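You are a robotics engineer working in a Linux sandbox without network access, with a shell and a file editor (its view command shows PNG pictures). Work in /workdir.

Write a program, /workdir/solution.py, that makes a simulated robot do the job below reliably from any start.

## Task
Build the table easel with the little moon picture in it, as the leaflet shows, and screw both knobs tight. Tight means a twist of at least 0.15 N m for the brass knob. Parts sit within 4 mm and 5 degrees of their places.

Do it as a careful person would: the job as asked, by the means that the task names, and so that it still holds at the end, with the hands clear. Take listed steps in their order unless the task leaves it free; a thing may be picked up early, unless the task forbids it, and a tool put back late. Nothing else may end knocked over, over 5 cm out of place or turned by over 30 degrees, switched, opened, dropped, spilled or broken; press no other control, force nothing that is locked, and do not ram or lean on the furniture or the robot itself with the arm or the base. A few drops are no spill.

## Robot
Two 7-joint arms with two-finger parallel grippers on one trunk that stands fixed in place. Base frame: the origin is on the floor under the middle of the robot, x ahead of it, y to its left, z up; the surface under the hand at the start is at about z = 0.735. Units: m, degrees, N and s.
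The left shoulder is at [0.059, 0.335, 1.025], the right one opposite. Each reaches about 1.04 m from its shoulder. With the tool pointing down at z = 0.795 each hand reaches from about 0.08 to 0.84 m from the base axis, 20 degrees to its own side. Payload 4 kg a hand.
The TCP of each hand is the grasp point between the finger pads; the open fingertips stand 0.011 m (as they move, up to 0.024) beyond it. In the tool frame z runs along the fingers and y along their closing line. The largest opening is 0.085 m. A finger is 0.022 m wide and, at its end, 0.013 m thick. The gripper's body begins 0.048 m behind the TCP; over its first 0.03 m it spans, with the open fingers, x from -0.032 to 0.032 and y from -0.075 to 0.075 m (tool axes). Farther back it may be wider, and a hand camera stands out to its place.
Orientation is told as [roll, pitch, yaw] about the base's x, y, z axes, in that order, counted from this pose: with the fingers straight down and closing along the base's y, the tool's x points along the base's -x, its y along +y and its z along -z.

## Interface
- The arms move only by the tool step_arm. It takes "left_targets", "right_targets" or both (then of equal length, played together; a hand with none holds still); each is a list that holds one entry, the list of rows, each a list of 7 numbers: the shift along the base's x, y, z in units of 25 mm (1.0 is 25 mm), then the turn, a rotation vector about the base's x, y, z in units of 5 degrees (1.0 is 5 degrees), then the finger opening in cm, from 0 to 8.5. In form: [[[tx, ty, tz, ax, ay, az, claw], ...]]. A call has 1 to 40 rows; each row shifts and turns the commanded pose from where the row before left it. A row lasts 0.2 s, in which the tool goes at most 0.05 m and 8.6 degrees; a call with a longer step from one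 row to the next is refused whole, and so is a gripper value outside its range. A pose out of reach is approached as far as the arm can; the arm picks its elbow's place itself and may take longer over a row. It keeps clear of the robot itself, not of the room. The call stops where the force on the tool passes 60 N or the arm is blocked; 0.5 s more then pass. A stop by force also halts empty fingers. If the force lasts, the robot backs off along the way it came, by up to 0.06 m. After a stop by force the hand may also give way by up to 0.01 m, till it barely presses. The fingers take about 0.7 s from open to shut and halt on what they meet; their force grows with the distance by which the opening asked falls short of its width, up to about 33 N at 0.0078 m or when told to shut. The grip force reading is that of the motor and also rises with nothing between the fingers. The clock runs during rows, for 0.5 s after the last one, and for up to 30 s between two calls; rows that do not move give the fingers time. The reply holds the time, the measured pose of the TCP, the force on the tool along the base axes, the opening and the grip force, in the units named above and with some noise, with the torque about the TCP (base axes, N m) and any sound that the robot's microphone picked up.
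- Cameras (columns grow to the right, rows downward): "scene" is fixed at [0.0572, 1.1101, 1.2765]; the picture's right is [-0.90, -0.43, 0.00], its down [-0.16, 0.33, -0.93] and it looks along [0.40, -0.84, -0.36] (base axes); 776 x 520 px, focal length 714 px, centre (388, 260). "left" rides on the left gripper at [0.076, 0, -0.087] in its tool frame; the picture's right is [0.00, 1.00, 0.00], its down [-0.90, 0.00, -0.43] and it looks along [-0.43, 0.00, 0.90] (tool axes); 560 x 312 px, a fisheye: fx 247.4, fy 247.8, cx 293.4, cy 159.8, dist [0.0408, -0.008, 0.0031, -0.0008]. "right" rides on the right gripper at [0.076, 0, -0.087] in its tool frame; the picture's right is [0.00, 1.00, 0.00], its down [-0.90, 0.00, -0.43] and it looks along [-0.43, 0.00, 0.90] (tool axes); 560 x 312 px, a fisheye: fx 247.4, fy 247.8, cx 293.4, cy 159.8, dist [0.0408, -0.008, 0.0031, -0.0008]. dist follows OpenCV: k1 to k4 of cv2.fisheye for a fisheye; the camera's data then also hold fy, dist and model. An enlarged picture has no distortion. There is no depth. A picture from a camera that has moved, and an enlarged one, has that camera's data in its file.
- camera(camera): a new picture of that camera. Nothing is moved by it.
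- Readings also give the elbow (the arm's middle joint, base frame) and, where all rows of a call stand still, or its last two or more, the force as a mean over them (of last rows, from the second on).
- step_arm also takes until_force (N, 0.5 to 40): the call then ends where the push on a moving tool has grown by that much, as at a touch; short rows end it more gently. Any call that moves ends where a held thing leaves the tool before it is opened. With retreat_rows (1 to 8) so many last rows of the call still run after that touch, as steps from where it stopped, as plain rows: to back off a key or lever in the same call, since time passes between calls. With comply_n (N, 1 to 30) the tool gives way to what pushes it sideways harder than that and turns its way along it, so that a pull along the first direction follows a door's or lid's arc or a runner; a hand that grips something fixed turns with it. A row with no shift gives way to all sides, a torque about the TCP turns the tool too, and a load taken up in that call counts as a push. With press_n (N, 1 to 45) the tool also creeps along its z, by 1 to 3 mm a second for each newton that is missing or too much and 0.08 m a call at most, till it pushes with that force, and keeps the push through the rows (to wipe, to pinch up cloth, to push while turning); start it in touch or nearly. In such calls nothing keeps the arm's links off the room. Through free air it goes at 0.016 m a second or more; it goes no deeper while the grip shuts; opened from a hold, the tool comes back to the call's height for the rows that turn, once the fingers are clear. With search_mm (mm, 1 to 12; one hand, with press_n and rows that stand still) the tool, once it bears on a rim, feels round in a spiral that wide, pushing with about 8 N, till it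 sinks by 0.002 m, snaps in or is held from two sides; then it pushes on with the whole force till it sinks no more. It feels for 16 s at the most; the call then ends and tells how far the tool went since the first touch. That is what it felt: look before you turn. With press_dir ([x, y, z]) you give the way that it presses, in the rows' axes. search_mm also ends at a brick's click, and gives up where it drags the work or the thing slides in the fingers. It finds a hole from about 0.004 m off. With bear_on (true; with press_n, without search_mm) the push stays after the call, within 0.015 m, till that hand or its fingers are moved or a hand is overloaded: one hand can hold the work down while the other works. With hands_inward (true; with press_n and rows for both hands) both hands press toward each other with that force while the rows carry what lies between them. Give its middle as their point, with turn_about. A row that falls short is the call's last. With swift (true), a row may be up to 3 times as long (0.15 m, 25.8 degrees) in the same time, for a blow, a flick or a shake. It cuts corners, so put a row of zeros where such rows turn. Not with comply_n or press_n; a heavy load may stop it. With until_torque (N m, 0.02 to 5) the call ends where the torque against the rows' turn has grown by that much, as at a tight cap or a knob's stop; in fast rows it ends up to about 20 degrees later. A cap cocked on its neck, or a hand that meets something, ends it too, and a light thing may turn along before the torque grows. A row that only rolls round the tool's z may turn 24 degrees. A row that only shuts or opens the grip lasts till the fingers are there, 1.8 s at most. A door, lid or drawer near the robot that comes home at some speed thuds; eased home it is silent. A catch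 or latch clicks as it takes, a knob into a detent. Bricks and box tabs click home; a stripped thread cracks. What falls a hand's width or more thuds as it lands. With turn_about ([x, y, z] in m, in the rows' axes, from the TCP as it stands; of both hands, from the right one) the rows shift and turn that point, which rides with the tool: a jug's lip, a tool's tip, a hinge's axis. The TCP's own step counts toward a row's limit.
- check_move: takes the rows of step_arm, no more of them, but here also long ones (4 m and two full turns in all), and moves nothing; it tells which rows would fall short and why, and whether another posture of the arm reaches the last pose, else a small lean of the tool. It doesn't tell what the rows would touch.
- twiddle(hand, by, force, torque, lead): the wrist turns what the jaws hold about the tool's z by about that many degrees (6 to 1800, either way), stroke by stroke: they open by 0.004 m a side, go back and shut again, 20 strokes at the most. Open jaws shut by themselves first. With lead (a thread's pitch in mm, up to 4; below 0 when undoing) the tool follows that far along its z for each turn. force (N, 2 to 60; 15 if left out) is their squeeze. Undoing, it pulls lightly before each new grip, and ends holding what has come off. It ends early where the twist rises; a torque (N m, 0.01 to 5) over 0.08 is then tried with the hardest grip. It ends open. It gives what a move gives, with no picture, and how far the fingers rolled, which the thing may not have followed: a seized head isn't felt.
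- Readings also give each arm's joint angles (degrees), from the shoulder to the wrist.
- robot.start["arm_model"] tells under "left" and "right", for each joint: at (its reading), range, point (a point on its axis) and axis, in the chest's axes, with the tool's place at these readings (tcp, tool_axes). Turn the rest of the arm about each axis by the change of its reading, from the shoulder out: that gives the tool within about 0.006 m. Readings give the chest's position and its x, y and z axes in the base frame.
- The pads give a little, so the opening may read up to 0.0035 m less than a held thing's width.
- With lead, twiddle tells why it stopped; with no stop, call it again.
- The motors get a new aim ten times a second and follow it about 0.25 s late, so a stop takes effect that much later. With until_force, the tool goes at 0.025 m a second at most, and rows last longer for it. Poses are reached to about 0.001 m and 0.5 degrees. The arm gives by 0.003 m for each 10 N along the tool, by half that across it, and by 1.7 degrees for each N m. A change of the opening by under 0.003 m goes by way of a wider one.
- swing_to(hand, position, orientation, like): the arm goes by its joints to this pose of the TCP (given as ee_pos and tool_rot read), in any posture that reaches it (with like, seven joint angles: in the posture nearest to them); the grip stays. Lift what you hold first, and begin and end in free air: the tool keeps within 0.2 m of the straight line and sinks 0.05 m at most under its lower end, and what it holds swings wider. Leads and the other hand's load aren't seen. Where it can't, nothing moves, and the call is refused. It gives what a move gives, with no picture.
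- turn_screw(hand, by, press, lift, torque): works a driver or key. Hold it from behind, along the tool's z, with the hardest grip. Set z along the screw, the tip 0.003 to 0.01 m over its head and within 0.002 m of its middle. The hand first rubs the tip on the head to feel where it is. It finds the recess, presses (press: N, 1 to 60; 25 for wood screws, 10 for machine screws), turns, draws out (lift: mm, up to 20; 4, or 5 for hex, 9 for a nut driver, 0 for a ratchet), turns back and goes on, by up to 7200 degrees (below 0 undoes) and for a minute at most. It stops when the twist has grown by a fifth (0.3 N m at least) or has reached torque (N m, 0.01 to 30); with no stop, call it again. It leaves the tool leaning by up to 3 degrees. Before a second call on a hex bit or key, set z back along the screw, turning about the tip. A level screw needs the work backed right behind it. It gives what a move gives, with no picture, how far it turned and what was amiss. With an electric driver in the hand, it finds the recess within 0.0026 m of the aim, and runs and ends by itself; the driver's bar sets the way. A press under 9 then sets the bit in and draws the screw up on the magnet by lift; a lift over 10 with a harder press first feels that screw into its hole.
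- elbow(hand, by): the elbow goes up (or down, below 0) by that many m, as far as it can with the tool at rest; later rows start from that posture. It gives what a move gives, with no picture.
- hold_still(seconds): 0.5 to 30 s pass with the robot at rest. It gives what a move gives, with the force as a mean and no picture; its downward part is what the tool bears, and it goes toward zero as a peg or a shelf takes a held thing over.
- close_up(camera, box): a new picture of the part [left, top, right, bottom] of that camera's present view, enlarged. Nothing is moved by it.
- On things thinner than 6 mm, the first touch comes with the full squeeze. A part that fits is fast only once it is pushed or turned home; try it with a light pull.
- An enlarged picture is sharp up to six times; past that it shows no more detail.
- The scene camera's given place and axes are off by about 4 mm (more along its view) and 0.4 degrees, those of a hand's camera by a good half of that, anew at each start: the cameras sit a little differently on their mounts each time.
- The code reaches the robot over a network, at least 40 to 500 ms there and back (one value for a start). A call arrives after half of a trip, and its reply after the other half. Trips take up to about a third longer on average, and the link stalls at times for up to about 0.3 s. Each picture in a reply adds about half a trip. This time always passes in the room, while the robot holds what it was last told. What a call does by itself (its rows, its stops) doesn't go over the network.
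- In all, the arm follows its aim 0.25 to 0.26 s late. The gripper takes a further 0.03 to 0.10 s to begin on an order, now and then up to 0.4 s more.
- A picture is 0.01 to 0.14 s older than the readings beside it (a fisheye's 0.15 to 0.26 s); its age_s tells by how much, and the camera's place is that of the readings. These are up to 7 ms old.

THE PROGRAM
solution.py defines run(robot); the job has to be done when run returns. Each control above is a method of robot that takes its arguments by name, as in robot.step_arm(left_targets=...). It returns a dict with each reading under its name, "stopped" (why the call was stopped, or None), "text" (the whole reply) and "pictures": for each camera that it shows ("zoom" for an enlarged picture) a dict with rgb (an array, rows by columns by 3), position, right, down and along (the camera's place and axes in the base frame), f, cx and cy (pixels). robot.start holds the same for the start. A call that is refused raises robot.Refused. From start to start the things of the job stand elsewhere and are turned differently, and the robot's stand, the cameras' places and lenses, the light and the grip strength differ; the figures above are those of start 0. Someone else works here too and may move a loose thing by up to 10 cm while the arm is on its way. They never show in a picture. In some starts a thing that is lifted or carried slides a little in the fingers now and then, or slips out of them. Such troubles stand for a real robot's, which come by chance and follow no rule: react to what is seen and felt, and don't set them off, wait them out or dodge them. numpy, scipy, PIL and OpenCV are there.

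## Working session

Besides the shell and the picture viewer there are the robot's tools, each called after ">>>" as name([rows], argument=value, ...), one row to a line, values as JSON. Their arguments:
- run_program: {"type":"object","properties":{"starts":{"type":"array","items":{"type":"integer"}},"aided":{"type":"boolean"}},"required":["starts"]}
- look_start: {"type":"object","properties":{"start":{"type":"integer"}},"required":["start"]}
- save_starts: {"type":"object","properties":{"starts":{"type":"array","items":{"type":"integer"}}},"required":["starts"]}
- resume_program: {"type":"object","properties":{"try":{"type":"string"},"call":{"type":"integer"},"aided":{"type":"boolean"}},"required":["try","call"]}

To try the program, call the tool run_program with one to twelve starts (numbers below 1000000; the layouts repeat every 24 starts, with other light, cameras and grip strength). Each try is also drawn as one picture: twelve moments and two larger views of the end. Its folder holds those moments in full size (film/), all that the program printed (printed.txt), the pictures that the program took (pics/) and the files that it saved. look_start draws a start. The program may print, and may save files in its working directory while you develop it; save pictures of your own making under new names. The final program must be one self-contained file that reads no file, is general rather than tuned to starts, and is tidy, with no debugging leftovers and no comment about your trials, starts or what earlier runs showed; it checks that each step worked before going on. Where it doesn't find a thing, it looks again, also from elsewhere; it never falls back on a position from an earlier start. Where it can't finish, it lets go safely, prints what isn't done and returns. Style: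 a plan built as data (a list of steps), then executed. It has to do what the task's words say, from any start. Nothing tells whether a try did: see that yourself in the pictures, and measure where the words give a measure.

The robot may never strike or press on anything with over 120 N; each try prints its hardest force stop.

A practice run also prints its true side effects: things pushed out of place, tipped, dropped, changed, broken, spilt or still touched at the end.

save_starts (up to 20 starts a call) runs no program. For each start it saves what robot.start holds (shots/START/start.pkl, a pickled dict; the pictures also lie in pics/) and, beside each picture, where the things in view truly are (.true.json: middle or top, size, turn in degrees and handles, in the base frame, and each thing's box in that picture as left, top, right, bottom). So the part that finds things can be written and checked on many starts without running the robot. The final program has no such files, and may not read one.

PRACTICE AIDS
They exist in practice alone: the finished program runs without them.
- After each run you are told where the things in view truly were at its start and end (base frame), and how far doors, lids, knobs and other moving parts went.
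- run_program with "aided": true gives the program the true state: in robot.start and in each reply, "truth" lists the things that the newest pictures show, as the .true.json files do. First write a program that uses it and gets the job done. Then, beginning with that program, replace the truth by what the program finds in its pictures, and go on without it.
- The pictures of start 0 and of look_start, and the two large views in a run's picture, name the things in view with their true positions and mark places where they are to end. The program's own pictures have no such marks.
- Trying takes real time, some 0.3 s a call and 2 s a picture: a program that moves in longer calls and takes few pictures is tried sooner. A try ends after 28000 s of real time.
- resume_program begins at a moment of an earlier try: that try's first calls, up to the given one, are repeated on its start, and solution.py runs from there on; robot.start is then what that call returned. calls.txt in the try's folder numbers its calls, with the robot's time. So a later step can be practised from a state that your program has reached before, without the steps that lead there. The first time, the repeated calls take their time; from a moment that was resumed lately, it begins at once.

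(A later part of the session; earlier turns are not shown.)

```bash
cd /workdir; cat src/60_steps.py dev/kin.py dev/why.py dev/lib.py
```

```text
# ---------------------------------------------------------------- finding the parts

KIT = (BASE, PICTURE, LEDGE, BAR, MAST, MAST, KNOB, KNOB)
MORE_SPOTS = ((0.25, 0.1), (0.25, 0.35), (0.05, 0.15), (0.1, -0.15), (0.1, -0.42), (0.3, 0.22), (0.12, 0.5))


def look_down(work, x, y, lean=0):
    """A wide picture of the table around a point, which is given from the table's front edge."""
    arm = work.arm_at(y)
    work.go(arm, arm.within_reach(viewpoint(np.array([work.edge + x, y, TABLE_Z]), 0.43, 0, lean, 180)))
    return work.picture(arm)


def find_table(work):
    """Find the table's front edge and the leaflet that stands on it."""
    for arm in work.arms:
        work.go(arm, viewpoint(np.array([0.55, 0.22 * arm.side, TABLE_Z]), 0.45, 0, 0, 90 * arm.side))
    views = [work.picture(arm) for arm in work.arms]
    for arm in work.arms:
        work.go(arm, viewpoint(np.array([0.5, 0.25 * arm.side, TABLE_Z]), 0.45, 0, 0, 180))
    views += [work.picture(arm) for arm in work.arms]
    table = best_fit(TABLE, [on_table(x, 0, 0) for x in np.arange(0.2, 0.7, 0.015)], views, Boxes(), 3.5,
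                     spread=(20, 0.01, 0.01, 0.01, 0.01, 0.3))
    if table is None:
        raise Trouble('the edge of the table is not in sight')
    work.edge = table[0, 3]
    for arm in work.arms:
        arm.park = viewpoint(np.array([work.edge + 0.15, 0.28 * arm.side, TABLE_Z]), 0.45, -45 * arm.side, 12, 180)
        work.park(arm)
    work.views = views + [work.picture(arm) for arm in work.arms]
    guesses = [on_table(work.edge + x, y, -90) for x in (0.21, 0.235) for y in np.arange(-0.45, 0.15, 0.02)]
    leaflet = best_fit(LEAFLET, guesses, work.views, Boxes(), 3.5, spread=(20, 20, 0.05, 0.02, 0.02, 3))
    if leaflet is None:
        raise Trouble('the leaflet is not in sight')
    work.leaflet = LEAFLET.boxes.at(leaflet)
    work.room = TABLE.boxes.at(on_table(work.edge, 0, 0)) + work.leaflet.grown(0.004)


def search_table(work, shape, views, part=None, tolerance=0.6):
    """Find a thing in the views; if it is not there, look from other places too."""
    for spot in (None, *MORE_SPOTS):
        if spot:
            views.append(look_down(work, *spot, lean=10))
        pose = search(shape, views, work.screens(part), work.area, tolerance)
        if pose is not None:
            return pose
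    raise Trouble(f'the {shape.name} is not in sight')


def calibrate(work, base, views):
    """Find how each camera sits on its hand, from near views of the base."""
    for arm in work.arms:
        for yaw, lean, azimuth in ((180, 15, 0), (90, 25, -90), (250, 10, -45)):
            work.go(arm, viewpoint(base.middle, 0.24, azimuth * arm.side, lean, yaw * arm.side))
            views = views + [work.picture(arm, [base])]
        work.park(arm)
    base.pose = fit(BASE, base.pose, views, work.leaflet, windows=(8, 6, 4, 3, 2, 1, 1), calibrate=True)
    if min(support(BASE, base.pose, [view], work.leaflet)[1] for view in views[-6:]) < ENOUGH_EDGES:
        work.views = []
        raise Trouble('the base did not stay in its place')


def find_parts(work):
    work.parts = []
    views = work.views + [look_down(work, 0.16, y) for y in (0.62, 0.42, 0.08)]
    work.park(work.arms[0])
    views += [look_down(work, 0.12, y) for y in (-0.08, -0.42)]
    work.park(work.arms[1])
    for shape in KIT:
        work.parts.append(Part(shape, search_table(work, shape, views, tolerance=3.5 if shape is BASE else 0.6)))
        if shape is BASE:
            calibrate(work, work.parts[0], views)
        if shape is PICTURE:
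            find_holder(work, views)
    work.room += clutter(views, work.solids() + work.leaflet, ((work.edge + 0.005, work.edge + 0.435), (-0.8, 0.9)))


def find_holder(work, views):
    picture = work.one(PICTURE)
    work.parts = [part for part in work.parts if part.shape is not HOLDER]
    holder = Part(HOLDER, picture.pose @ inverse(PICTURE.rest))
    work.parts.append(holder)
    work.refit(holder, views, (3, 3, 0.05, 0.02, 0.02, 1), windows=FINE)
    picture.put(picture.pose, holder)


def review(work):
    """Park the empty hands and see that the loose parts are where they were; find those that are not."""
    arms = [arm for arm in work.arms if not work.held(arm)]
    for arm in arms:
        work.park(arm)
    views = [work.picture(arm) for arm in arms]
    loose = [part for part in work.parts if part.carrier is None and part.shape is not HOLDER
             or part.shape is PICTURE and part.carrier.shape is HOLDER]
    for part in loose:
        core = apply(part.pose, part.shape.core)
        in_sight = max(view.shows(core, work.screens(part)).mean() for view in views) > 0.7
        if in_sight and support(part.shape, part.pose, views, work.screens(part), 2.0)[1] < ENOUGH_EDGES:
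            part.lost = True
    for part in work.parts:
        if part.lost:
            part.pose = search_table(work, part.shape, views, part)
            part.lost = False
            if part.shape is PICTURE:
                find_holder(work, views)
    for arm in arms:
        work.park(arm)


# ---------------------------------------------------------------- mounting

Fitting = namedtuple('Fitting', 'shape places turns way entry rise fasten')
SHOULDER = MAST_LENGTH - SOCKET_DEPTH
IN_HAND = (3, 0.4, 3, 0.6, 4, 0.6)
SLIPS = [shift(x * MM, 0, z * MM) @ spin(Y, turn) for x, z, turn in (
    (0, 0, 0), (8, 0, 0), (-8, 0, 0), (0, 7, 0), (0, 0, 8), (0, 0, -8))]


def open_places(work, fitting):
    taken = [part.place for part in work.all(fitting.shape) if part.place is not None]
    return [place for place in fitting.places if not any(place is other for other in taken)]


def targets(fitting, base_pose, place):
    return [base_pose @ SEAT @ place @ spin(Z, turn) for turn in fitting.turns]


def workable(work, base_pose):
    """Whether, with the base at this pose, every part can be brought to its place by the arm on its side."""
    built = BASE.boxes.at(base_pose)
    for fitting in FITTINGS:
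        arm = work.arm_at(work.one(fitting.shape).middle[1])
        standing = work.room + (work.one(PICTURE).boxes() if fitting.shape in (MAST, LEDGE) else Boxes())
        for place in sorted(fitting.places, key=lambda place: -distance(base_pose @ place, frame(arm.shoulder))):
            puts = ((grip, placing(target, grip, fitting.way)) for grip in MOUNTING_GRIPS[fitting.shape]
                    for target in targets(fitting, base_pose, place))
            if not any(min(map(arm.slack, poses)) > 0.01 and room_to_open(arm, grip, poses, standing + built)
                       for grip, poses in puts):
                return False
            built += fitting.shape.boxes.at(base_pose @ SEAT @ place)
    return True


def place_base(work):
    """Leave the base where it is if the easel can be built there; else turn and shift it."""
    base = work.one(BASE)
    if not workable(work, base.pose):
        review(work)
        turns = [0] + [wrap(yaw - heading(base.pose[:3, 0])) for yaw in (90, -90)]
        shift_part(work, base, (site for site in free_sites(work, base, turns) if workable(work, site)))
        review(work)


def choose_mounting(work, fitting, part):
    base = work.one(BASE)
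    shoulder = frame(work.arm_at(part.middle[1]).shoulder)
    for place in sorted(open_places(work, fitting), key=lambda place: -distance(base.pose @ place, shoulder)):
        move = choose_move(work, part, MOUNTING_GRIPS[part.shape], targets(fitting, base.pose, place),
                           fitting.way, fitting.rise)
        if move:
            return move, place
    return None


def bring_nearer(work, fitting, part):
    """Move a part that cannot be mounted from where it lies to where it can."""
    mover = part.carrier or part
    origin = mover.pose

    def suits(site):
        mover.pose = site
        easy = work.arm_at(part.middle[1]).slack(frame(part.middle + 0.08 * Z) @ DOWN) > 0.02
        found = easy and choose_mounting(work, fitting, part)
        mover.pose = origin
        return bool(found)

    turns = [0] if part.shape in (KNOB, PICTURE) else [0, 45, -45, 90, -90, 180]
    sites = (site for site in free_sites(work, mover, turns) if distance(site, origin) > 0.025 or
             angle_between(site, origin) > 10)
    shift_part(work, mover, filter(suits, sites))


def measure(work, part, views):
    """Fit the easel, and the held part as it sits in the fingers."""
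    base, arm = work.one(BASE), part.carrier
    if not work.refit(base, views, (2, 2, 0.05, 0.02, 0.02, 1.5), windows=COARSE[2:]):
        base.lost = True
        raise Trouble('the base is no longer where it was')
    for mast in work.all(MAST):
        if mast.place is not None:
            work.refit(mast, views, (0.2, 0.2, 0.5, 0.7, 0.7, 0.7), mast.pose @ shift(z=SOCKET_DEPTH / 2), windows=FINE)
    if not work.refit(part, views, IN_HAND, arm.pose, SLIPS, COARSE[2:]):
        raise Trouble(f'the {part.shape.name} is not plain to see in the fingers')


def aligned(work, fitting, place, target):
    """A target, moved onto the masts as they really stand."""
    masts = [mast for mast in work.all(MAST) if mast.place is not None]
    if fitting.shape is MAST:
        return target
    if fitting.shape is KNOB:
        masts = [mast for mast in masts if mast.place[0, 3] == place[0, 3]]
    seat = work.one(BASE).pose @ SEAT
    tops = np.array([apply(mast.pose, MAST_LENGTH * Z) for mast in masts])
    meant = np.array([apply(seat @ mast.place, MAST_LENGTH * Z) for mast in masts])
    offset = (tops - meant).mean(0)
    return shift(*(offset - seat[:3, 2] * (offset @ seat[:3, 2]))) @ target


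def insert(work, fitting, part, move, place):
    """Line the held part up by sight, then slide it home by feel."""
    arm, base = move.arm, work.one(BASE)
    watcher, in_base = work.other(arm), inverse(base.pose) @ move.target
    subjects = [part, base] + [mast for mast in work.all(MAST) if mast.place is not None]

    def tool_at(*offset):
        return aligned(work, fitting, place, base.pose @ in_base) @ shift(*offset) @ inverse(part.local)

    work.go(arm, tool_at(*fitting.way[0]))
    work.settle(arm, tool_at(*fitting.way[1]))
    swept = Boxes.join(hand_boxes(OPEN).at(pose) for pose in (tool_at(0, 0, 0), tool_at(0, 0, 0) @ STAND_OFF))
    work.aim(watcher, subjects, 0.3, (40, 55, 70), lambda sight: 0.5 * abs(sight @ arm.pose[:3, 1]), keep_off=swept)
    views = [work.picture(watcher, subjects), work.picture(arm, [part])]
    first = views[0].pose[:3, 2]
    work.aim(watcher, subjects, 0.3, (40, 55, 70), lambda sight: -1.5 * abs(sight @ first), keep_off=swept)
    views.append(work.picture(watcher, subjects))
    measure(work, part, views)
    work.settle(arm, tool_at(*fitting.way[1]))
    work.feel(arm, tool_at(0, 0, fitting.entry + 0.003), 4)
    work.settle(arm, tool_at(0, 0, fitting.entry + 0.003))
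    fitting.fasten(work, move, tool_at, fitting.entry)
    part.place = place
    release(work, move, base)
    part.pose = base.pose @ in_base
    if not work.refit(part, [work.picture(watcher, subjects)], (2, 2, 3, 2, 2, 2), part.pose, windows=COARSE[2:]):
        print(f'the {part.shape.name} is not plain to see in its place')


def push_home(work, move, tool_at, entry):
    arm = move.arm
    down = tool_at(0, 0, -1)[:3, 3] - tool_at(0, 0, 0)[:3, 3]
    if work.feel(arm, tool_at(0, 0, max(entry - 0.006, 0.001)), 4, pace=0.001) > 2 * MM:
        work.settle(arm, tool_at(0, 0, entry + 0.004))
        raise Trouble('the part did not go in')
    if entry > 0.012:
        work.feel(arm, tool_at(0, 0, 0.004), 10, pace=0.004, comply_n=4)
    work.drive(arm, [arm.pose], rest=9, press_n=12, press_dir=down.tolist())


def screw_on(work, move, tool_at, entry):
    arm = move.arm
    work.feel(arm, tool_at(0, 0, 0), 3, pace=0.0007)
    work.gripped.pop(arm)
    for _ in range(3):
        work.order('twiddle', hand=arm.name, by=1800, force=20, torque=0.2, lead=1.0)
    arm.claw = 0.0


FITTINGS = (
    Fitting(MAST, [shift(x, 0, -SOCKET_DEPTH) for x in MAST_X], (0, 90, 180, 270),
            [(0, 0, 0.075), (0, 0, 0.048)], SOCKET_DEPTH, 0.04, push_home),
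    Fitting(LEDGE, [np.eye(4)], [0], [(0, 0, 0.175), (0, 0, 0.157)], SHOULDER, 0.04, push_home),
    Fitting(PICTURE, [shift(0, -0.0155, PLATE)], [0], [(0, -0.03, 0.04), (0, -0.005, 0.02)], 0.006, 0.045, push_home),
    Fitting(BAR, [shift(z=SHOULDER - 0.006)], [0], [(0, 0, 0.06), (0, 0, 0.038)], STUD_LENGTH, 0.04, push_home),
    Fitting(KNOB, [shift(x, 0, SHOULDER + PLATE) for x in MAST_X], ALL_ROUND,
            [(0, 0, 0.045), (0, 0, 0.022)], STUD_LENGTH - PLATE, 0.04, screw_on),
)


def mount(work, fitting):
    """Bring one loose part of this kind to a free place of its own, and fasten it."""
    review(work)
    loose = sorted((part for part in work.all(fitting.shape) if part.place is None), key=lambda part: part.middle[0])
    for part in loose:
        found = choose_mounting(work, fitting, part)
        if found:
            break
    else:
        part = loose[0]
        bring_nearer(work, fitting, part)
        review(work)
        found = choose_mounting(work, fitting, part)
    if not found:
        raise Trouble(f'there is no way to mount the {part.shape.name}')
    pick_up(work, part, found[0], fitting.rise)
    insert(work, fitting, part, *found)


def clear_hands(work):
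    for arm in work.arms:
        work.park(arm)


# ---------------------------------------------------------------- the plan

Step = namedtuple('Step', 'words action arguments')
MASTS, LEDGES, PICTURES, BARS, KNOBS = FITTINGS
PLAN = [
    Step('find the table', find_table, ()),
    Step('find the parts', find_parts, ()),
    Step('set the base within reach', place_base, ()),
    Step('put in the first mast', mount, (MASTS,)),
    Step('put in the second mast', mount, (MASTS,)),
    Step('slide the ledge down the masts', mount, (LEDGES,)),
    Step('stand the picture on the ledge', mount, (PICTURES,)),
    Step('put the top bar on the studs', mount, (BARS,)),
    Step('screw the first knob tight', mount, (KNOBS,)),
    Step('screw the second knob tight', mount, (KNOBS,)),
    Step('take the hands away', clear_hands, ()),
]


def run(robot):
    work = Workplace(robot)
    for step in PLAN:
        print(step.words)
        step.action(work, *step.arguments)
import lib
from lib import *
from ds import *
import traceback
G=lib.__dict__
def layout(s):
    T={}
    for f in glob.glob(f'/workdir/shots/{s}/pics/*.true.json'):
        for t in json.load(open(f))['things']: T[(t['name'],tuple(t['centre']))]=t
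    if s in STARTS:
        for t in load(s)[1]:
            if not any(k[0]==t['name'] and np.linalg.norm(np.subtract(k[1],t['centre']))<.01 for k in T): T[(t['name'],tuple(t['centre']))]=t
    return list(T.values())
NM={'easel base':(BASE,(0,.016,0)),'little moon picture':(PICTURE,(0,0,0)),'easel ledge':(LEDGE,(0,-.0075,0)),'easel top bar':(BAR,(0,-.0075,0)),'easel mast':(MAST,(0,0,.09)),'brass knob':(KNOB,(0,0,0))}
class Fake:
    class Refused(Exception): pass
    def __init__(s,start):
        s.start=start; s.arms={n:Arm(n,start) for n in('left','right')}; s.clock=0; s.swings=0; s.want=0.014
    def reply(s):
        r={'stopped':None,'text':''}
        for n,a in s.arms.items():
            r.update({n+'_ee_pos':a.pose[:3,3],n+'_tool_rot':Rotation.from_matrix((a.pose@DOWN)[:3,:3]).as_euler('xyz',degrees=True),n+'_joint angles':a.joints,n+'_gripper_width':a.width,n+'_ft_force':np.zeros(3),n+'_wrist_torque':np.zeros(3)})
        return r
    def step_arm(s,left_targets=None,right_targets=None,**o):
        for n,t in(('left',left_targets),('right',right_targets)):
            if not t: continue
            a=s.arms[n]; assert len(t[0])<=40
            for r in t[0]:
                assert np.linalg.norm(r[:3])<=2 and np.linalg.norm(r[3:6])*5<=8.6,r
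                g=frame(a.pose[:3,3]+np.array(r[:3])*.025,rodrigues(np.radians(r[3:6])*5)@a.pose[:3,:3])
                tr=a.follow(a.joints,[g])
                if tr is None: print('   !! falls short',n,a.joints.round(),round(a.slack(g),3))
                else: a.joints=tr[0]
                a.pose=g; a.width=max(r[6]/100,s.want if r[6]==0 else 0); s.clock+=.2
        s.clock+=.8; return s.reply()
    def swing_to(s,hand,position,orientation,like):
        a=s.arms[hand]; a.joints=np.array(like); a.pose=frame(position,Rotation.from_euler('xyz',orientation,degrees=True).as_matrix())@DOWN; s.swings+=1; s.clock+=3; return s.reply()
    def twiddle(s,**k): s.clock+=10; return s.reply()
class DV:
    def __init__(s,arm): s.pose=arm.pose@HAND_CAMERA
    def shows(s,p,b): return np.ones(len(p))
def setup(work,T,jig=None):
    leaf=[t for t in T if t['name']=='leaflet'][0]; work.edge=0.3065+round((leaf['centre'][0]-.32-.3065)/.05)*.05
    work.leaflet=LEAFLET.boxes.at(on_table(leaf['centre'][0]-.095,leaf['centre'][1],leaf['yaw']))
    work.room=TABLE.boxes.at(on_table(work.edge,0,0))+work.leaflet.grown(.004)
    for t in T:
        c=t['centre']
        if t['name'] in NM:
            sh,off=NM[t['name']]; work.parts.append(Part(sh,on_table(c[0],c[1],t['yaw']+(90 if sh is MAST else 0))@sh.rest@shift(*-np.array(off))))
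        elif 'foot_top_z' in t and t['name'] not in('leaflet','picture holder'):
            work.room+=Boxes([on_table(c[0],c[1],t['yaw'])],[(t['size'][0]/2+.012,t['size'][1]/2+.012,t['foot_top_z'][1]-TABLE_Z+.02)])
    if jig: jig(work)
    find_holder(work,[])
    for arm in work.arms:
        work.go(arm,viewpoint(np.array([0.55,0.22*arm.side,TABLE_Z]),0.45,0,0,90*arm.side)); work.go(arm,viewpoint(np.array([0.5,0.25*arm.side,TABLE_Z]),0.45,0,0,180))
    for arm in work.arms:
        arm.park=G['park_pose'](work,arm) if 'park_pose' in G else viewpoint(np.array([work.edge+0.15,0.28*arm.side,TABLE_Z]),0.45,-45*arm.side,12,180); work.park(arm)
Workplace.picture=lambda self,arm,subjects=():DV(arm)
Workplace.refit=lambda self,*a,**k:True
G['support']=lambda *a,**k:(1,1)
_pick=pick_up
def pick(work,part,move,rise):
    work.robot.want=move.grip.width
    p=part.pose@move.grip.pose; q=move.target@move.grip.pose
    work.note.append('%s:%s%d/%d'%(part.shape.name.split()[-1][:3],move.arm.name[0].upper(),np.degrees(np.arccos(-p[2,2].clip(-1,1))),np.degrees(np.arccos(-q[2,2].clip(-1,1))))+('' if len(move.way)>1 else '*(%d,%d,%d)'%(*(move.target-part.pose)[:2,3]*1e3,angle_between(move.target,part.pose))))
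    return _pick(work,part,move,rise)
G['pick_up']=pick
def sim(s,jig=None):
    r=Fake(pickle.load(open(f'/workdir/shots/{s}/start.pkl','rb'))); work=Workplace(r); work.note=[]; t0=time.time(); res='ok'
    try:
        setup(work,layout(s),jig)
        for st in PLAN[2:]: st.action(work,*st.arguments)
    except Trouble as e: res='FAIL %s <%s>'%(e,'/'.join(f.name for f in traceback.extract_tb(e.__traceback__)[1:]))
    print(s,res,' '.join(work.note),'sw%d t%d cpu%d'%(r.swings,r.clock,time.time()-t0),flush=True); return work
if __name__=='__main__':
    for s in map(int,sys.argv[1:]): sim(s)
from kin import *
import collections
def why_follow(arm,joints,path):
    for k,g in enumerate(path):
        tr=arm.follow(joints,[g])
        if tr is None: return 'row %d/%d %s j=%s'%(k,len(path),'slack' if arm.slack(g)<0 else 'joint',joints.round().astype(int))
        joints=tr[0]
def explain(work,fitting,part,n=8):
    base=work.one(BASE)
    for place in open_places(work,fitting):
      for arm in work.arms:
        ob=work.obstacles(arm,part); load=work.load(part); C=collections.Counter(); shown=0
        for gi,grip in enumerate(MOUNTING_GRIPS[part.shape]):
          for t in targets(fitting,base.pose,place):
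            picks,puts=picking(part.pose,grip,fitting.rise),placing(t,grip,fitting.way)
            if min(map(arm.slack,picks))<.004: C['pick reach']+=1; continue
            if not room_to_open(arm,grip,picks,ob): C['pick room']+=1; continue
            if hand_boxes(grip.width+.008).at(grip.pose).gap(load)<=0: C['self']+=1; continue
            if min(map(arm.slack,puts))<.004: C['put reach']+=1; continue
            if not room_to_open(arm,grip,puts,ob): C['put room']+=1; continue
            C['static ok']+=1
            if shown<n:
                shown+=1; f=route(arm,arm.pose,arm.joints,picks[0],hand_boxes(OPEN),ob+load.at(part.pose))
                if not f: print('   ',gi,'no route to pick',hand_boxes(OPEN).at(picks[0]).gap(ob),[why_follow(arm,arm.joints,glide(arm.pose,picks[0],lw)) for lw in(0,1)]); continue
                j=arm.follow(f[1],picks[1:]); j=j[-1] if j else f[1]
                g=route(arm,picks[-1],j,puts[0],hand_boxes(grip.width)+load.at(inverse(grip.pose)),ob)
                print('   ',gi,'pick j',j.round(),'carry',g and g[1].round(), '' if g else [why_follow(arm,j,glide(picks[-1],puts[0],lw)) for lw in(0,1)], g and why_follow(arm,g[1],[p for a,b in zip(puts,puts[1:]) for p in glide(a,b)]), g and [round(arm.link_boxes(q).gap(o),3) for q in arm.follow(g[1],puts[:-1])[-1:] for o in(work.room,TRUNK,work.solids(part),work.other(arm).boxes())])
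        print(arm.name,arm.joints.round(),dict(C))
def stop(work,fitting,part):
    print('base',work.one(BASE).pose[:2,3],heading(work.one(BASE).pose[:3,0]),part.shape.name,part.pose[:2,3]); explain(work,fitting,part); raise Trouble('stop')
if __name__=='__main__':
    G['bring_nearer']=stop
    for s in map(int,sys.argv[1:]): sim(s)
import glob,sys,time,pickle
sys.path.insert(0,'/workdir/dev')
exec(compile(''.join(open(f).read() for f in sorted(glob.glob('/workdir/src/*.py'))),'/tmp/all.py','exec'))
open('/tmp/all.py','w').write(''.join(open(f).read() for f in sorted(glob.glob('/workdir/src/*.py'))))
np.set_printoptions(suppress=True,linewidth=200,precision=3)
def overlay(view,items,sc=1.0,blockers=Boxes()):
    im=np.ascontiguousarray((255*(view.image/255.)**.75).astype(np.uint8)[...,::-1]); im=cv2.resize(im,None,fx=sc,fy=sc)
    for shape,pose in items:
        if pose is None: continue
        p,al,m,w=match(shape,pose,view,blockers,2.4)
        for u,mm,ww in zip((view.project(p)+.5)*sc-.5,m,w):
            cv2.circle(im,(int(u[0]*16),int(u[1]*16)),18,(255,0,0) if ww>.5 and abs(mm)<1.2 else (0,0,255),-1,cv2.LINE_AA,4)
    return im
def sheet(ims,cols,out='/tmp/m.png'):
    ims=list(ims)
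    while len(ims)%cols: ims.append(ims[0]*0)
    cv2.imwrite(out,np.vstack([np.hstack(ims[i:i+cols]) for i in range(0,len(ims),cols)]))
```

View /workdir/start0/pics/000_scene.png

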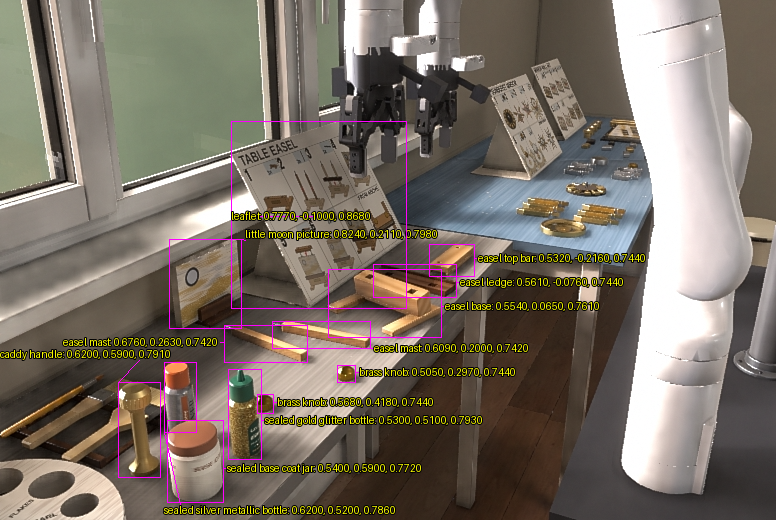

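```bash
cd /workdir/dev; export OMP_NUM_THREADS=1 OPENBLAS_NUM_THREADS=1; cat ds.py; cat > lay.py <<'E'
from kin import *
for s in range(20):
    T=layout(s); leaf=[t for t in T if t['name']=='leaflet'][0]; e=0.3065+round((leaf['centre'][0]-.32-.3065)/.05)*.05
    o='%2d e%.3f leaf y%.2f '%(s,e,leaf['centre'][1])
    for n in NM:
        for t in T:
            if t['name']==n: o+='%s(%d,%d%s) '%(n.split()[-1][:2],(t['centre'][0]-e)*1e3,t['centre'][1]*1e3,'' if 'knob' in n else ',%d'%t['yaw'])
    cl=[t for t in T if t['name'] not in NM and 'foot_top_z' in t and t['name'] not in('leaflet','picture holder')]
    print(o,'clut y>%.2f'%min([t['centre'][1] for t in cl if t['centre'][1]>0]+[9]))
E
python3 lay.py; ls /workdir/runs | tail -5; cat /workdir/shots/4/pics/*scene*.true.json | head -c 1500
```

```text
import pickle,glob,numpy as np,cv2,sys,json
STARTS=[1,2,3,4,5,6,7,8,11,12,13,15,17,19]
def load(s):
    f=glob.glob(f'/workdir/runs/00[89]_start{s}/log.pkl')[0]
    return pickle.load(open(f,'rb'))
 0 e0.457 leaf y-0.10 ba(97,65,-17) pi(367,211,-93) le(104,-76,-7) ba(75,-216,-92) ma(152,200,-87) ma(219,263,-100) kn(48,297) kn(111,418)  clut y>0.51
 1 e0.306 leaf y-0.20 ba(96,-25,71) pi(350,184,-102) le(117,-192,-19) ba(102,-340,-32) ma(136,101,-92) ma(164,151,-92) kn(204,314) kn(63,206)  clut y>0.41
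 2 e0.556 leaf y-0.15 ba(101,24,150) pi(356,173,-96) le(104,-121,-3) ba(123,-270,157) ma(199,150,-87) ma(189,195,-84) kn(88,351) kn(59,277)  clut y>0.46
 3 e0.406 leaf y-0.20 ba(111,-25,90) pi(326,178,-84) le(111,-234,-9) ba(98,-319,170) ma(109,101,-96) ma(149,149,-85) kn(80,280) kn(170,207)  clut y>0.41
 4 e0.457 leaf y-0.25 ba(125,-68,-1) pi(301,88,-102) le(102,-188,-6) ba(116,-422,37) ma(134,37,-82) ma(123,89,-93) kn(186,191) kn(287,228)  clut y>0.36
 5 e0.506 leaf y-0.01 ba(118,119,-94) pi(321,333,-65) le(75,-67,-90) ba(147,-141,-99) ma(155,245,-85) ma(134,301,-96) kn(7,167) kn(61,358)  clut y>0.56
 6 e0.556 leaf y-0.10 ba(110,30,-91) pi(312,269,-64) le(111,-107,-179) ba(91,-215,131) ma(109,168,-78) ma(137,252,-72) kn(170,384) kn(258,157)  clut y>0.51
 7 e0.457 leaf y-0.15 ba(91,5,-92) pi(288,211,-92) le(109,-140,8) ba(130,-325,135) ma(135,149,-86) ma(106,186,-91) kn(45,321) kn(300,360)  clut y>0.46
 8 e0.406 leaf y-0.18 ba(106,-47,-108) pi(320,222,-118) le(92,-354,-14) ba(109,-249,-171) ma(137,106,-91) ma(158,184,-103) kn(56,310) kn(265,106)  clut y>0.41
 9 e0.556 leaf y-0.14 ba(111,2,110) pi(290,262,-103) le(119,-138,4) ba(114,-240,11) ma(165,130,-89) ma(108,184,-105) kn(135,303) kn(189,260)  clut y>0.46
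10 e0.457 leaf y-0.16 ba(117,15,-101) pi(278,243,-96) le(122,-128,4) ba(104,-260,6) ma(135,149,-89) ma(133,195,-90) kn(166,246) kn(77,240)  clut y>0.46
11 e0.457 leaf y-0.15 ba(92,-4,88) pi(291,280,-69) le(121,-129,-4) ba(60,-276,-86) ma(116,150,-87) ma(146,188,-92) kn(190,237) kn(211,96)  clut y>0.46
12 e0.457 leaf y-0.15 ba(125,13,-87) pi(269,301,-72) le(112,-151,0) ba(119,-263,-172) ma(110,131,-83) ma(167,177,-91) kn(17,-9) kn(279,101)  clut y>0.46
13 e0.457 leaf y-0.19 ba(108,-99,-93) pi(301,172,-101) le(51,-295,-98) ba(152,-374,-79) ma(123,56,-91) ma(133,95,-90) kn(154,134) kn(185,188)  clut y>0.36
14 e0.506 leaf y-0.10 ba(111,87,89) pi(256,324,-96) le(112,-53,3) ba(110,-242,170) ma(181,213,-89) ma(112,253,-93) kn(246,144) kn(179,356)  clut y>9.00
15 e0.457 leaf y-0.16 ba(122,29,-90) pi(282,196,-89) le(101,-132,173) ba(114,-327,-110) ma(133,147,-92) ma(104,193,-92) kn(353,146) kn(119,241)  clut y>0.46
16 e0.457 leaf y-0.15 ba(99,-1,-174) pi(311,163,-98) le(108,-173,1) ba(100,-287,85) ma(120,105,-95) ma(104,194,-87) kn(124,241) kn(270,366)  clut y>0.46
17 e0.356 leaf y-0.20 ba(101,-47,-166) pi(348,119,-100) le(108,-188,-3) ba(100,-348,0) ma(132,71,-86) ma(181,143,-92) kn(100,217) kn(163,241)  clut y>0.41
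18 e0.457 leaf y-0.12 ba(109,39,4) pi(307,286,-108) le(122,-100,-11) ba(128,-241,124) ma(170,165,-100) ma(135,259,-83) kn(156,321) kn(170,388)  clut y>0.51
19 e0.506 leaf y-0.20 ba(105,-65,-79) pi(227,268,-117) le(123,-192,0) ba(115,-318,-42) ma(120,78,-71) ma(107,140,-91) kn(124,248) kn(126,192)  clut y>0.41
009_start2
009_start3
009_start4
009_start5
009_start6
{"time_s": 0.0, "things": [{"name": "easel base", "centre": [0.582, -0.068, 0.761], "size": [0.158, 0.13, 0.052], "yaw": -1.0, "tilt": 0, "foot_top_z": [0.735, 0.787], "box": [329, 285, 436, 335]}, {"name": "easel mast", "centre": [0.591, 0.037, 0.742], "size": [0.014, 0.014, 0.18], "yaw": -82.0, "tilt": 90, "foot_top_z": [0.735, 0.749], "box": [320, 283, 392, 309]}, {"name": "easel mast", "centre": [0.58, 0.089, 0.742], "size": [0.014, 0.014, 0.18], "yaw": -93.0, "tilt": 90, "foot_top_z": [0.735, 0.749], "box": [298, 279, 378, 300]}, {"name": "easel ledge", "centre": [0.559, -0.188, 0.744], "size": [0.17, 0.043, 0.018], "yaw": -6.0, "tilt": 0, "foot_top_z": [0.735, 0.753], "box": [359, 320, 457, 354]}, {"name": "easel top bar", "centre": [0.573, -0.422, 0.744], "size": [0.14, 0.043, 0.018], "yaw": 37.0, "tilt": 0, "foot_top_z": [0.735, 0.753], "box": [483, 359, 529, 416]}, {"name": "little moon picture", "centre": [0.758, 0.088, 0.798], "size": [0.15, 0.015, 0.11], "yaw": -102.0, "tilt": 0, "foot_top_z": [0.743, 0.853], "box": [395, 216, 429, 283]}, {"name": "brass knob", "centre": [0.643, 0.191, 0.744], "size": [0.026, 0.026, 0.018], "yaw": -143.0, "tilt": 0, "foot_top_z": [0.735, 0.753], "box": [336, 264, 348, 274]}, {"name": "brass knob", "centre": [0.744, 0.228, 0.744], "size": [0.026, 0.026, 0.018], "yaw": -174.0, "tilt": 0, "foot_top_z": [0.735, 0.753], "box": [366, 253, 377, 262]}, {"name": "leaflet", "centre":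 [0.777, -0.25, 0.868], "size": [0.42, 0.193, 0.265], "yaw
```

```bash
cd /workdir; cat > dev/tail.py <<'E'


# ================= development wrapper =================
import pickle, sys, time, traceback, io, glob, os
_RESUME = None  # (run folder, checkpoint name)
_run = run
class _P(pickle.Pickler):
    def persistent_id(s, o):
        if isinstance(o, Shape): return ('shape', o.name)
        if isinstance(o, _Log): return ('robot',)
        if isinstance(o, np.ndarray) and o.shape == (4, 4):
            for i, f in enumerate(FITTINGS):
                for j, p in enumerate(f.places):
                    if p is o: return ('place', i, j)
        if isinstance(o, (Part, Arm, Workplace, Boxes, View)): return None
    def reducer_override(s, o):
        return NotImplemented
class _U(pickle.Unpickler):
    def find_class(s, m, n):
        return globals()[n] if n in ('Part', 'Arm', 'Workplace', 'Boxes', 'View', 'Grip', 'Move') else super().find_class(m, n)
    def persistent_load(s, p):
        if p[0] == 'shape': return next(v for v in globals().values() if isinstance(v, Shape) and v.name == p[1])
        if p[0] == 'robot': return _state['robot']
        return FITTINGS[p[1]].places[p[2]]
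_state = {}
def _note(*a):
    with open('trace.txt', 'a') as f: print(*a, file=f)
def _fmt(pose):
    return '(%.1f %.1f %.1f | %.1f %.1f %.1f)' % (*(pose[:3, 3] * 1e3), *Rotation.from_matrix(pose[:3, :3]).as_euler('xyz', degrees=True))
class _Log:
    def __init__(s, robot, start=None, n=0):
        s.r, s.start, s.Refused, s.n, s.clock, s.truth = robot, start or robot.start, robot.Refused, n, 0, None
    def __getattr__(s, name):
        def call(**k):
            s.n += 1
            who = '/'.join(f.name for f in traceback.extract_stack()[-7:-1] if f.name not in ('order', 'call', '<lambda>', 'run', '_run', 'wrapped'))
            try: r = getattr(s.r, name)(**k)
            except s.Refused as e:
                _note(s.n, name, 'REFUSED', e, who); raise
            s.clock = r.get('clock', s.clock)
            opts = {a: (np.round(v, 3).tolist() if not isinstance(v, str) else v) for a, v in k.items() if 'targets' not in a}
            line = ''
            for h in ('left', 'right'):
                if (h + '_targets' in k or k.get('hand') == h) and h + '_ee_pos' in r:
                    line += ' %s n%d p%s r%s F%s T%s w%.1f' % (h[0].upper(), len(k.get(h + '_targets', [[]])[0]), np.round(np.array(r[h + '_ee_pos']) * 1e3, 1).tolist(), r[h + '_tool_rot'], r[h + '_ft_force'], r[h + '_wrist_torque'], r[h + '_gripper_width'] * 1e3)
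            extra = [l for l in r['text'].split('\n') if not l.startswith(('left_', 'right_', 'clock', 'chest', 'truth')) and l.strip()] if name not in ('close_up', 'camera') else ''
            _note(s.n, 't%.1f' % s.clock, name, opts or '', line, 'STOP[%s]' % r['stopped'] if r.get('stopped') else '', str(extra)[:400] if extra else '', '<%s>' % who)
            if name in ('close_up', 'camera') and r.get('truth'):
                s.truth = r['truth']
                with open('truth.pkl', 'ab') as f: pickle.dump((s.n, r['truth']), f)
            return r
        return call
_refit = Workplace.refit
def wrapped(self, part, views, *a, **k):
    before = part.pose
    ok = _refit(self, part, views, *a, **k)
    sh = [round(support(part.shape, part.pose, [v], self.screens(part))[1], 2) for v in views[-4:]]
    _note('   refit', part.shape.name, ok, _fmt(part.pose), 'moved', _fmt(inverse(before) @ part.pose), sh)
    with open('fits.pkl', 'ab') as f:
        pickle.dump(dict(n=self.robot.n, name=part.shape.name, ok=ok, before=before, pose=part.pose, views=[(v.n, v.mount.copy(), v.blockers.poses, v.blockers.halves) for v in views],
                         parts=[(p.shape.name, p.pose) for p in self.parts], k=self.parts.index(part) if part in self.parts else -1), f)
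    return ok
Workplace.refit = wrapped
_picture = Workplace.picture
def _pic(self, arm, *a, **k):
    v = _picture(self, arm, *a, **k); v.n = self.robot.n
    with open('views.pkl', 'ab') as f:
        pickle.dump(dict(n=v.n, arm=arm.name, given=v.given, focal=v.focal, centre=v.centre, jpg=cv2.imencode('.png', _state['rgb'])[1], blockers=(v.blockers.poses, v.blockers.halves), mount=arm.mount.copy(),
                         parts=[(p.shape.name, p.pose) for p in self.parts]), f)
    return v
Workplace.picture = _pic
_vinit = View.__init__
def _vi(self, picture, *a):
    _state['rgb'] = picture['rgb']; _vinit(self, picture, *a)
View.__init__ = _vi
def _checkpointed(k, step):
    def action(work, *a):
        _note('==', k, step.words, 'call', work.robot.n, 'cpu%.0f' % time.process_time())
        try:
            state = dict(work.__dict__); state.pop('views', None)
            sys.modules.setdefault(Part.__module__, type(sys)('m')).__dict__.update({c.__name__: c for c in (Part, Arm, Workplace, Boxes, View, Grip, Move)})
            with open('cp%d.pkl' % work.robot.n, 'wb') as f: _P(f).dump((k, state, work.robot.start))
        except Exception as e: _note('no checkpoint', repr(e))
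        try: return step.action(work, *a)
        except Trouble as e:
            _note('!! TROUBLE', e, '/'.join(f.name for f in traceback.extract_tb(e.__traceback__)[1:])); raise
        finally:
            for p in work.parts: _note('     ', p.shape.name, _fmt(p.pose), 'placed' if p.place is not None else '', 'lost' if p.lost else '')
    return step._replace(action=action)
def run(robot):
    global PLAN, Workplace
    np.set_printoptions(suppress=True, linewidth=200, precision=3)
    steps = [_checkpointed(k, s) for k, s in enumerate(PLAN)]
    log = _state['robot'] = _Log(robot)
    first = 0
    if _RESUME:
        with open('%s/cp%d.pkl' % _RESUME, 'rb') as f: first, state, log.start = _U(f).load()
        log.n = _RESUME[1]
        def init(self, robot): self.__dict__.update(state); self.views = []
        Workplace.__init__ = init
    PLAN[:] = steps[first:_LAST]
    try: _run(log)
    except Exception:
        print(traceback.format_exc()[-700:])
    _note('END t', log.clock, 'calls', log.n, 'cpu', time.process_time())
_LAST = None
E
cat > build.sh <<'E'
#!/bin/bash
# build.sh [dev] [extra python lines]
cd /workdir; cat src/*.py > solution.py
if [ "$1" = dev ]; then cat dev/tail.py >> solution.py; shift; for l in "$@"; do echo "$l" >> solution.py; done; fi
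python3 -m py_compile solution.py
E
chmod +x build.sh; ./build.sh dev; wc solution.py
```

```text
 1548  8821 72731 solution.py
```

>>> run_program(starts=[4,19], aided=true)

```text
start 4: the program ran to its end; ended at 45 s after 24 calls; force stops 0; side effects: none; picture: runs/010_start4/film.png
truly, at the start (base frame, m): easel base middle [0.582, -0.068, 0.761], turned -1.0 degrees; easel mast middle [0.591, 0.037, 0.742], turned -82.0 degrees; easel mast middle [0.58, 0.089, 0.742], turned -93.0 degrees; easel ledge middle [0.559, -0.188, 0.744], turned -6.0 degrees; easel top bar middle [0.573, -0.422, 0.744], turned 37.0 degrees; little moon picture middle [0.758, 0.088, 0.798], turned -102.0 degrees; brass knob middle [0.643, 0.191, 0.744], turned -143.0 degrees; brass knob middle [0.744, 0.228, 0.744], turned -174.0 degrees; leaflet middle [0.777, -0.25, 0.868], turned -90.0 degrees; sealed gold glitter bottle middle [0.53, 0.36, 0.793], turned -90.0 degrees; sealed silver metallic bottle middle [0.62, 0.37, 0.786], turned -90.0 degrees
truly, at the end (base frame, m): easel base middle [0.582, -0.068, 0.761], turned -1.0 degrees; easel mast middle [0.591, 0.037, 0.742], turned -82.0 degrees; easel mast middle [0.58, 0.089, 0.742], turned -93.0 degrees; easel ledge middle [0.559, -0.188, 0.744], turned -6.0 degrees; easel top bar middle [0.573, -0.422, 0.744], turned 37.0 degrees; little moon picture middle [0.758, 0.088, 0.798], turned -102.0 degrees; brass knob middle [0.643, 0.191, 0.744], turned -143.0 degrees; brass knob middle [0.744, 0.228, 0.744], turned -174.0 degrees; sealed gold glitter bottle middle [0.53, 0.36, 0.793], turned -90.0 degrees; caddy handle middle [0.62, 0.44, 0.791], turned 90.0 degrees; sealed silver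 metallic bottle middle [0.62, 0.37, 0.786], turned -90.0 degrees; sealed base coat jar middle [0.54, 0.44, 0.772], turned -90.0 degrees; wide chip brush middle [0.697, 0.401, 0.751], turned 0.0 degrees; leaflet middle [0.777, -0.25, 0.868], turned -90.0 degrees; brush rest middle [0.745, 0.412, 0.743], turned -90.0 degrees; narrow chip brush middle [0.765, 0.401, 0.751], turned 0.0 degrees
truly, parts that move: left window handle turns from 0 (shut) to 90 (open) degrees: 0 at the start, 0 to 0 on the way, 0 at the end
find the table
find the parts
n
    step.action(work, *step.arguments)
    ~~~~~~~~~~~^^^^^^^^^^^^^^^^^^^^^^^
  File "solution.py", line 1526, in action
    try: return step.action(work, *a)
                ~~~~~~~~~~~^^^^^^^^^^
  File "solution.py", line 1197, in find_parts
    calibrate(work, work.parts[0], views)
    ~~~~~~~~~^^^^^^^^^^^^^^^^^^^^^^^^^^^^
  File "solution.py", line 1179, in calibrate
    work.go(arm, viewpoint(base.middle, 0.24, azimuth * arm.side, lean, yaw * arm.side))
    ~~~~~~~^^^^^^^^^^^^^^^^^^^^^^^^^^^^^^^^^^^^^^^^^^^^^^^^^^^^^^^^^^^^^^^^^^^^^^^^^^^^^
  File "solution.py", line 820, in go
    raise Trouble(f'the {arm.name} arm has no clear way')
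<run_path>.Trouble: the left arm has no clear way

start 19: the program ran to its end; ended at 43 s after 24 calls; force stops 0; side effects: none; picture: runs/010_start19/film.png
truly, at the start (base frame, m): easel base middle [0.612, -0.065, 0.761], turned -79.0 degrees; easel mast middle [0.627, 0.078, 0.742], turned -71.0 degrees; easel mast middle [0.614, 0.14, 0.742], turned -91.0 degrees; easel ledge middle [0.63, -0.192, 0.744], turned 0.0 degrees; easel top bar middle [0.622, -0.318, 0.744], turned -42.0 degrees; little moon picture middle [0.734, 0.268, 0.798], turned -117.0 degrees; brass knob middle [0.631, 0.248, 0.744], turned 94.0 degrees; brass knob middle [0.633, 0.192, 0.744], turned -117.0 degrees; sealed gold glitter bottle middle [0.58, 0.41, 0.793], turned -90.0 degrees; sealed silver metallic bottle middle [0.67, 0.42, 0.786], turned -90.0 degrees; leaflet middle [0.827, -0.2, 0.868], turned -90.0 degrees; picture holder middle [0.734, 0.268, 0.75], turned -117.0 degrees; sealed base coat jar middle [0.59, 0.49, 0.772], turned -90.0 degrees; caddy handle middle [0.67, 0.49, 0.791], turned 90.0 degrees; wide chip brush middle [0.747, 0.451, 0.751], turned 0.0 degrees
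truly, at the end (base frame, m): easel base middle [0.612, -0.065, 0.761], turned -79.0 degrees; easel mast middle [0.627, 0.078, 0.742], turned -71.0 degrees; easel mast middle [0.614, 0.14, 0.742], turned -91.0 degrees; easel ledge middle [0.63, -0.192, 0.744], turned 0.0 degrees; easel top bar middle [0.622, -0.318, 0.744], turned -42.0 degrees; little moon picture middle [0.734, 0.268, 0.798], turned -117.0 degrees; brass knob middle [0.631, 0.248, 0.744], turned 94.0 degrees; brass knob middle [0.633, 0.192, 0.744], turned -117.0 degrees; sealed gold glitter bottle middle [0.58, 0.41, 0.793], turned -90.0 degrees; sealed silver metallic bottle middle [0.67, 0.42, 0.786], turned -90.0 degrees; caddy handle middle [0.67, 0.49, 0.791], turned 90.0 degrees; sealed base coat jar middle [0.59, 0.49, 0.772], turned -90.0 degrees; picture holder middle [0.734, 0.268, 0.75], turned -117.0 degrees; wide chip brush middle [0.747, 0.451, 0.751], turned 0.0 degrees; leaflet middle [0.827, -0.2, 0.868], turned -90.0 degrees; narrow chip brush middle [0.815, 0.451, 0.751], turned 0.0 degrees
truly, parts that move: left window handle turns from 0 (shut) to 90 (open) degrees: 0 at the start, 0 to 0 on the way, 0 at the end
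find the table
find the parts
n
    step.action(work, *step.arguments)
    ~~~~~~~~~~~^^^^^^^^^^^^^^^^^^^^^^^
  File "solution.py", line 1526, in action
    try: return step.action(work, *a)
                ~~~~~~~~~~~^^^^^^^^^^
  File "solution.py", line 1197, in find_parts
    calibrate(work, work.parts[0], views)
    ~~~~~~~~~^^^^^^^^^^^^^^^^^^^^^^^^^^^^
  File "solution.py", line 1179, in calibrate
    work.go(arm, viewpoint(base.middle, 0.24, azimuth * arm.side, lean, yaw * arm.side))
    ~~~~~~~^^^^^^^^^^^^^^^^^^^^^^^^^^^^^^^^^^^^^^^^^^^^^^^^^^^^^^^^^^^^^^^^^^^^^^^^^^^^^
  File "solution.py", line 820, in go
    raise Trouble(f'the {arm.name} arm has no clear way')
<run_path>.Trouble: the left arm has no clear way
```

```bash
cd /workdir; cut -c1-230 runs/010_start4/trace.txt; ls runs/010_start4
```

```text
== 0 find the table call 0 cpu1
1 t3.3 step_arm   L n13 p[550.6, 277.7, 1084.2] r[0.2, 11.5, 90.3] F[-0.2, -0.7, -0.2] T[-0.02, -0.01, 0.0] w85.3  ["left joints allow a turn about the tool's z of: [130.0, -290.0]"] <action/find_table/go/travel/drive>
2 t6.5 step_arm   R n13 p[550.5, -277.1, 1084.8] r[0.0, 11.7, -89.9] F[0.7, -0.1, 0.0] T[0.0, 0.01, -0.02] w85.1  ["right joints allow a turn about the tool's z of: [270.0, -130.0]"] <action/find_table/go/travel/drive>
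3 t6.5 close_up {'camera': 'left', 'box': [143, 0, 443, 200]}    <action/find_table/_pic/picture>
4 t6.5 close_up {'camera': 'right', 'box': [143, 0, 443, 200]}    <action/find_table/_pic/picture>
5 t10.1 step_arm   L n13 p[441.8, 249.6, 1084.6] r[0.0, 11.6, 179.6] F[-0.4, -1.3, 0.0] T[-0.01, 0.01, 0.03] w85.3  ["left joints allow a turn about the tool's z of: [190.0, -160.0]"] <action/find_table/go/travel/drive>
6 t13.4 step_arm   R n13 p[441.4, -250.6, 1085.9] r[0.0, 11.5, 179.8] F[0.0, -0.6, 0.3] T[0.01, 0.02, 0.01] w85.1  ["right joints allow a turn about the tool's z of: [160.0, -190.0]"] <action/find_table/go/travel/drive>
7 t13.4 close_up {'camera': 'left', 'box': [143, 0, 443, 200]}    <action/find_table/_pic/picture>
8 t13.4 close_up {'camera': 'right', 'box': [143, 0, 443, 200]}    <action/find_table/_pic/picture>
9 t17.6 step_arm   L n4 p[497.1, 331.0, 1069.7] r[9.2, 19.7, -177.4] F[-0.4, 0.0, 0.0] T[-0.03, 0.0, 0.03] w85.3  ["left joints allow a turn about the tool's z of: [160.0, -190.0]"] <find_table/park/go/travel/drive>
10 t19.0 step_arm   R n4 p[496.1, -330.8, 1068.7] r[-9.2, 19.5, 177.2] F[0.2, -0.6, -0.2] T[-0.01, 0.02, -0.03] w85.1  ["right joints allow a turn about the tool's z of: [180.0, -170.0]"] <find_table/park/go/travel/drive>
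11 t19.0 close_up {'camera': 'left', 'box': [143, 0, 443, 200]}    <action/find_table/_pic/picture>
12 t19.0 close_up {'camera': 'right', 'box': [143, 0, 443, 200]}    <action/find_table/_pic/picture>
== 1 find the parts call 12 cpu11
13 t29.4 step_arm   L n9 p[556.9, 618.9, 1065.0] r[-0.1, 11.5, -179.9] F[0.5, -1.1, -0.4] T[-0.01, -0.02, -0.02] w85.3  ["left joints allow a turn about the tool's z of: [150.0, -240.0]"] <find_parts/look_down/go/travel/drive>
14 t29.4 close_up {'camera': 'left', 'box': [143, 0, 443, 200]}    <action/find_parts/look_down/_pic/picture>
15 t31.4 step_arm   L n6 p[556.7, 420.5, 1063.6] r[-0.2, 11.5, -179.9] F[0.1, 0.4, -0.1] T[0.0, -0.03, 0.02] w85.3  ["left joints allow a turn about the tool's z of: [170.0, -230.0]"] <find_parts/look_down/go/travel/drive>
16 t31.4 close_up {'camera': 'left', 'box': [143, 0, 443, 200]}    <action/find_parts/look_down/_pic/picture>
17 t34.4 step_arm   L n10 p[558.3, 80.1, 1064.7] r[-0.2, 11.5, -179.9] F[0.2, 0.2, 0.0] T[0.0, -0.02, 0.01] w85.3  ["left joints allow a turn about the tool's z of: [220.0, -180.0]"] <find_parts/look_down/go/travel/drive>
18 t34.4 close_up {'camera': 'left', 'box': [143, 0, 443, 200]}    <action/find_parts/look_down/_pic/picture>
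19 t36.8 step_arm   L n8 p[496.6, 332.3, 1069.2] r[9.2, 19.8, -177.8] F[-0.1, -0.3, 0.0] T[0.02, 0.01, -0.01] w85.3  ["left joints allow a turn about the tool's z of: [160.0, -190.0]"] <find_parts/park/go/travel/drive>
20 t39.8 step_arm   R n8 p[517.1, -81.4, 1063.5] r[0.0, 11.8, -179.8] F[0.8, 0.3, -0.1] T[0.01, -0.02, 0.01] w85.1  ["right joints allow a turn about the tool's z of: [140.0, -250.0]"] <find_parts/look_down/go/travel/drive>
21 t39.8 close_up {'camera': 'right', 'box': [143, 0, 443, 200]}    <action/find_parts/look_down/_pic/picture>
22 t43.4 step_arm   R n10 p[517.5, -418.2, 1065.1] r[0.0, 11.4, -179.7] F[-0.2, -0.3, -0.7] T[0.01, -0.03, -0.03] w85.1  ["right joints allow a turn about the tool's z of: [190.0, -220.0]"] <find_parts/look_down/go/travel/drive>
23 t43.4 close_up {'camera': 'right', 'box': [143, 0, 443, 200]}    <action/find_parts/look_down/_pic/picture>
24 t45.0 step_arm   R n4 p[496.3, -330.7, 1068.6] r[-8.9, 19.7, 177.3] F[0.0, -0.1, 0.6] T[0.03, -0.01, -0.02] w85.1  ["right joints allow a turn about the tool's z of: [180.0, -170.0]"] <find_parts/park/go/travel/drive>
!! TROUBLE the left arm has no clear way find_parts/calibrate/go
      base (580.3 -83.8 735.0 | 0.0 0.0 -0.6)  
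END t 45.0 calls 24 cpu 15.87110027
calls.txt
cp0.pkl
cp12.pkl
film
film.png
pics
printed.txt
solution.py
trace.txt
truth.pkl
views.pkl
```

```bash
cd /workdir/dev; export OMP_NUM_THREADS=1 OPENBLAS_NUM_THREADS=1; cat > t1.py <<'E'
from why import *
s=4
r=Fake(pickle.load(open(f'/workdir/shots/{s}/start.pkl','rb'))); work=Workplace(r); setup(work,layout(s))
base=work.one(BASE); arm=work.arms[0]
for yaw, lean, azimuth in ((180, 15, 0), (90, 25, -90), (250, 10, -45)):
    g=viewpoint(base.middle, 0.24, azimuth * arm.side, lean, yaw * arm.side)
    print(g[:3,3],[round(hand_boxes(OPEN).at(g).gap(o),3) for o in (work.room,TRUNK,work.arms[1].boxes(),work.solids())],arm.slack(g),why_follow(arm,arm.joints,glide(arm.pose,g)))
for a in work.arms: print(a.joints,a.forward(a.joints)[2])
E
python3 t1.py; grep -m3 -n "elbow" /workdir/runs/010_start4/calls.txt | cut -c1-300; head -c 600 /workdir/runs/010_start4/calls.txt
```

```text
[ 0.49  -0.087  0.885] [0.05, 0.05, 0.05, 0.05] 0.19569223235488442 None
[0.582 0.023 0.867] [0.05, 0.05, 0.05, 0.05] 0.18324075113735971 None
[ 0.545 -0.124  0.906] [0.05, 0.05, 0.05, 0.05] 0.06000179100131253 None
[  3.758   4.428  12.618 101.96  -14.597  55.785  14.157] [[0.06  0.33  0.896]
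 [0.06  0.335 1.025]
 [0.077 0.341 1.235]
 [0.094 0.333 1.444]
 [0.293 0.359 1.386]
 [0.393 0.375 1.356]
 [0.45  0.351 1.201]]
[-29.082   5.721 -23.352 101.016  -9.768  54.962   9.617] [[ 0.06  -0.33   0.896]
 [ 0.058 -0.335  1.025]
 [ 0.073 -0.35   1.234]
 [ 0.092 -0.354  1.444]
 [ 0.292 -0.366  1.386]
 [ 0.393 -0.375  1.356]
 [ 0.45  -0.351  1.201]]
1 3.3 s step_arm
2 6.5 s step_arm
3 6.6 s close_up
4 6.8 s close_up
5 10.1 s step_arm
6 13.4 s step_arm
7 13.5 s close_up
8 13.7 s close_up
9 17.6 s step_arm
10 19.0 s step_arm
11 19.1 s close_up
12 19.3 s close_up
13 29.4 s step_arm
14 29.6 s close_up
15 31.4 s step_arm
16 31.6 s close_up
17 34.4 s step_arm
18 34.5 s close_up
19 36.8 s step_arm
20 39.8 s step_arm
21 39.9 s close_up
22 43.4 s step_arm
23 43.5 s close_up
24 45.0 s step_arm
```

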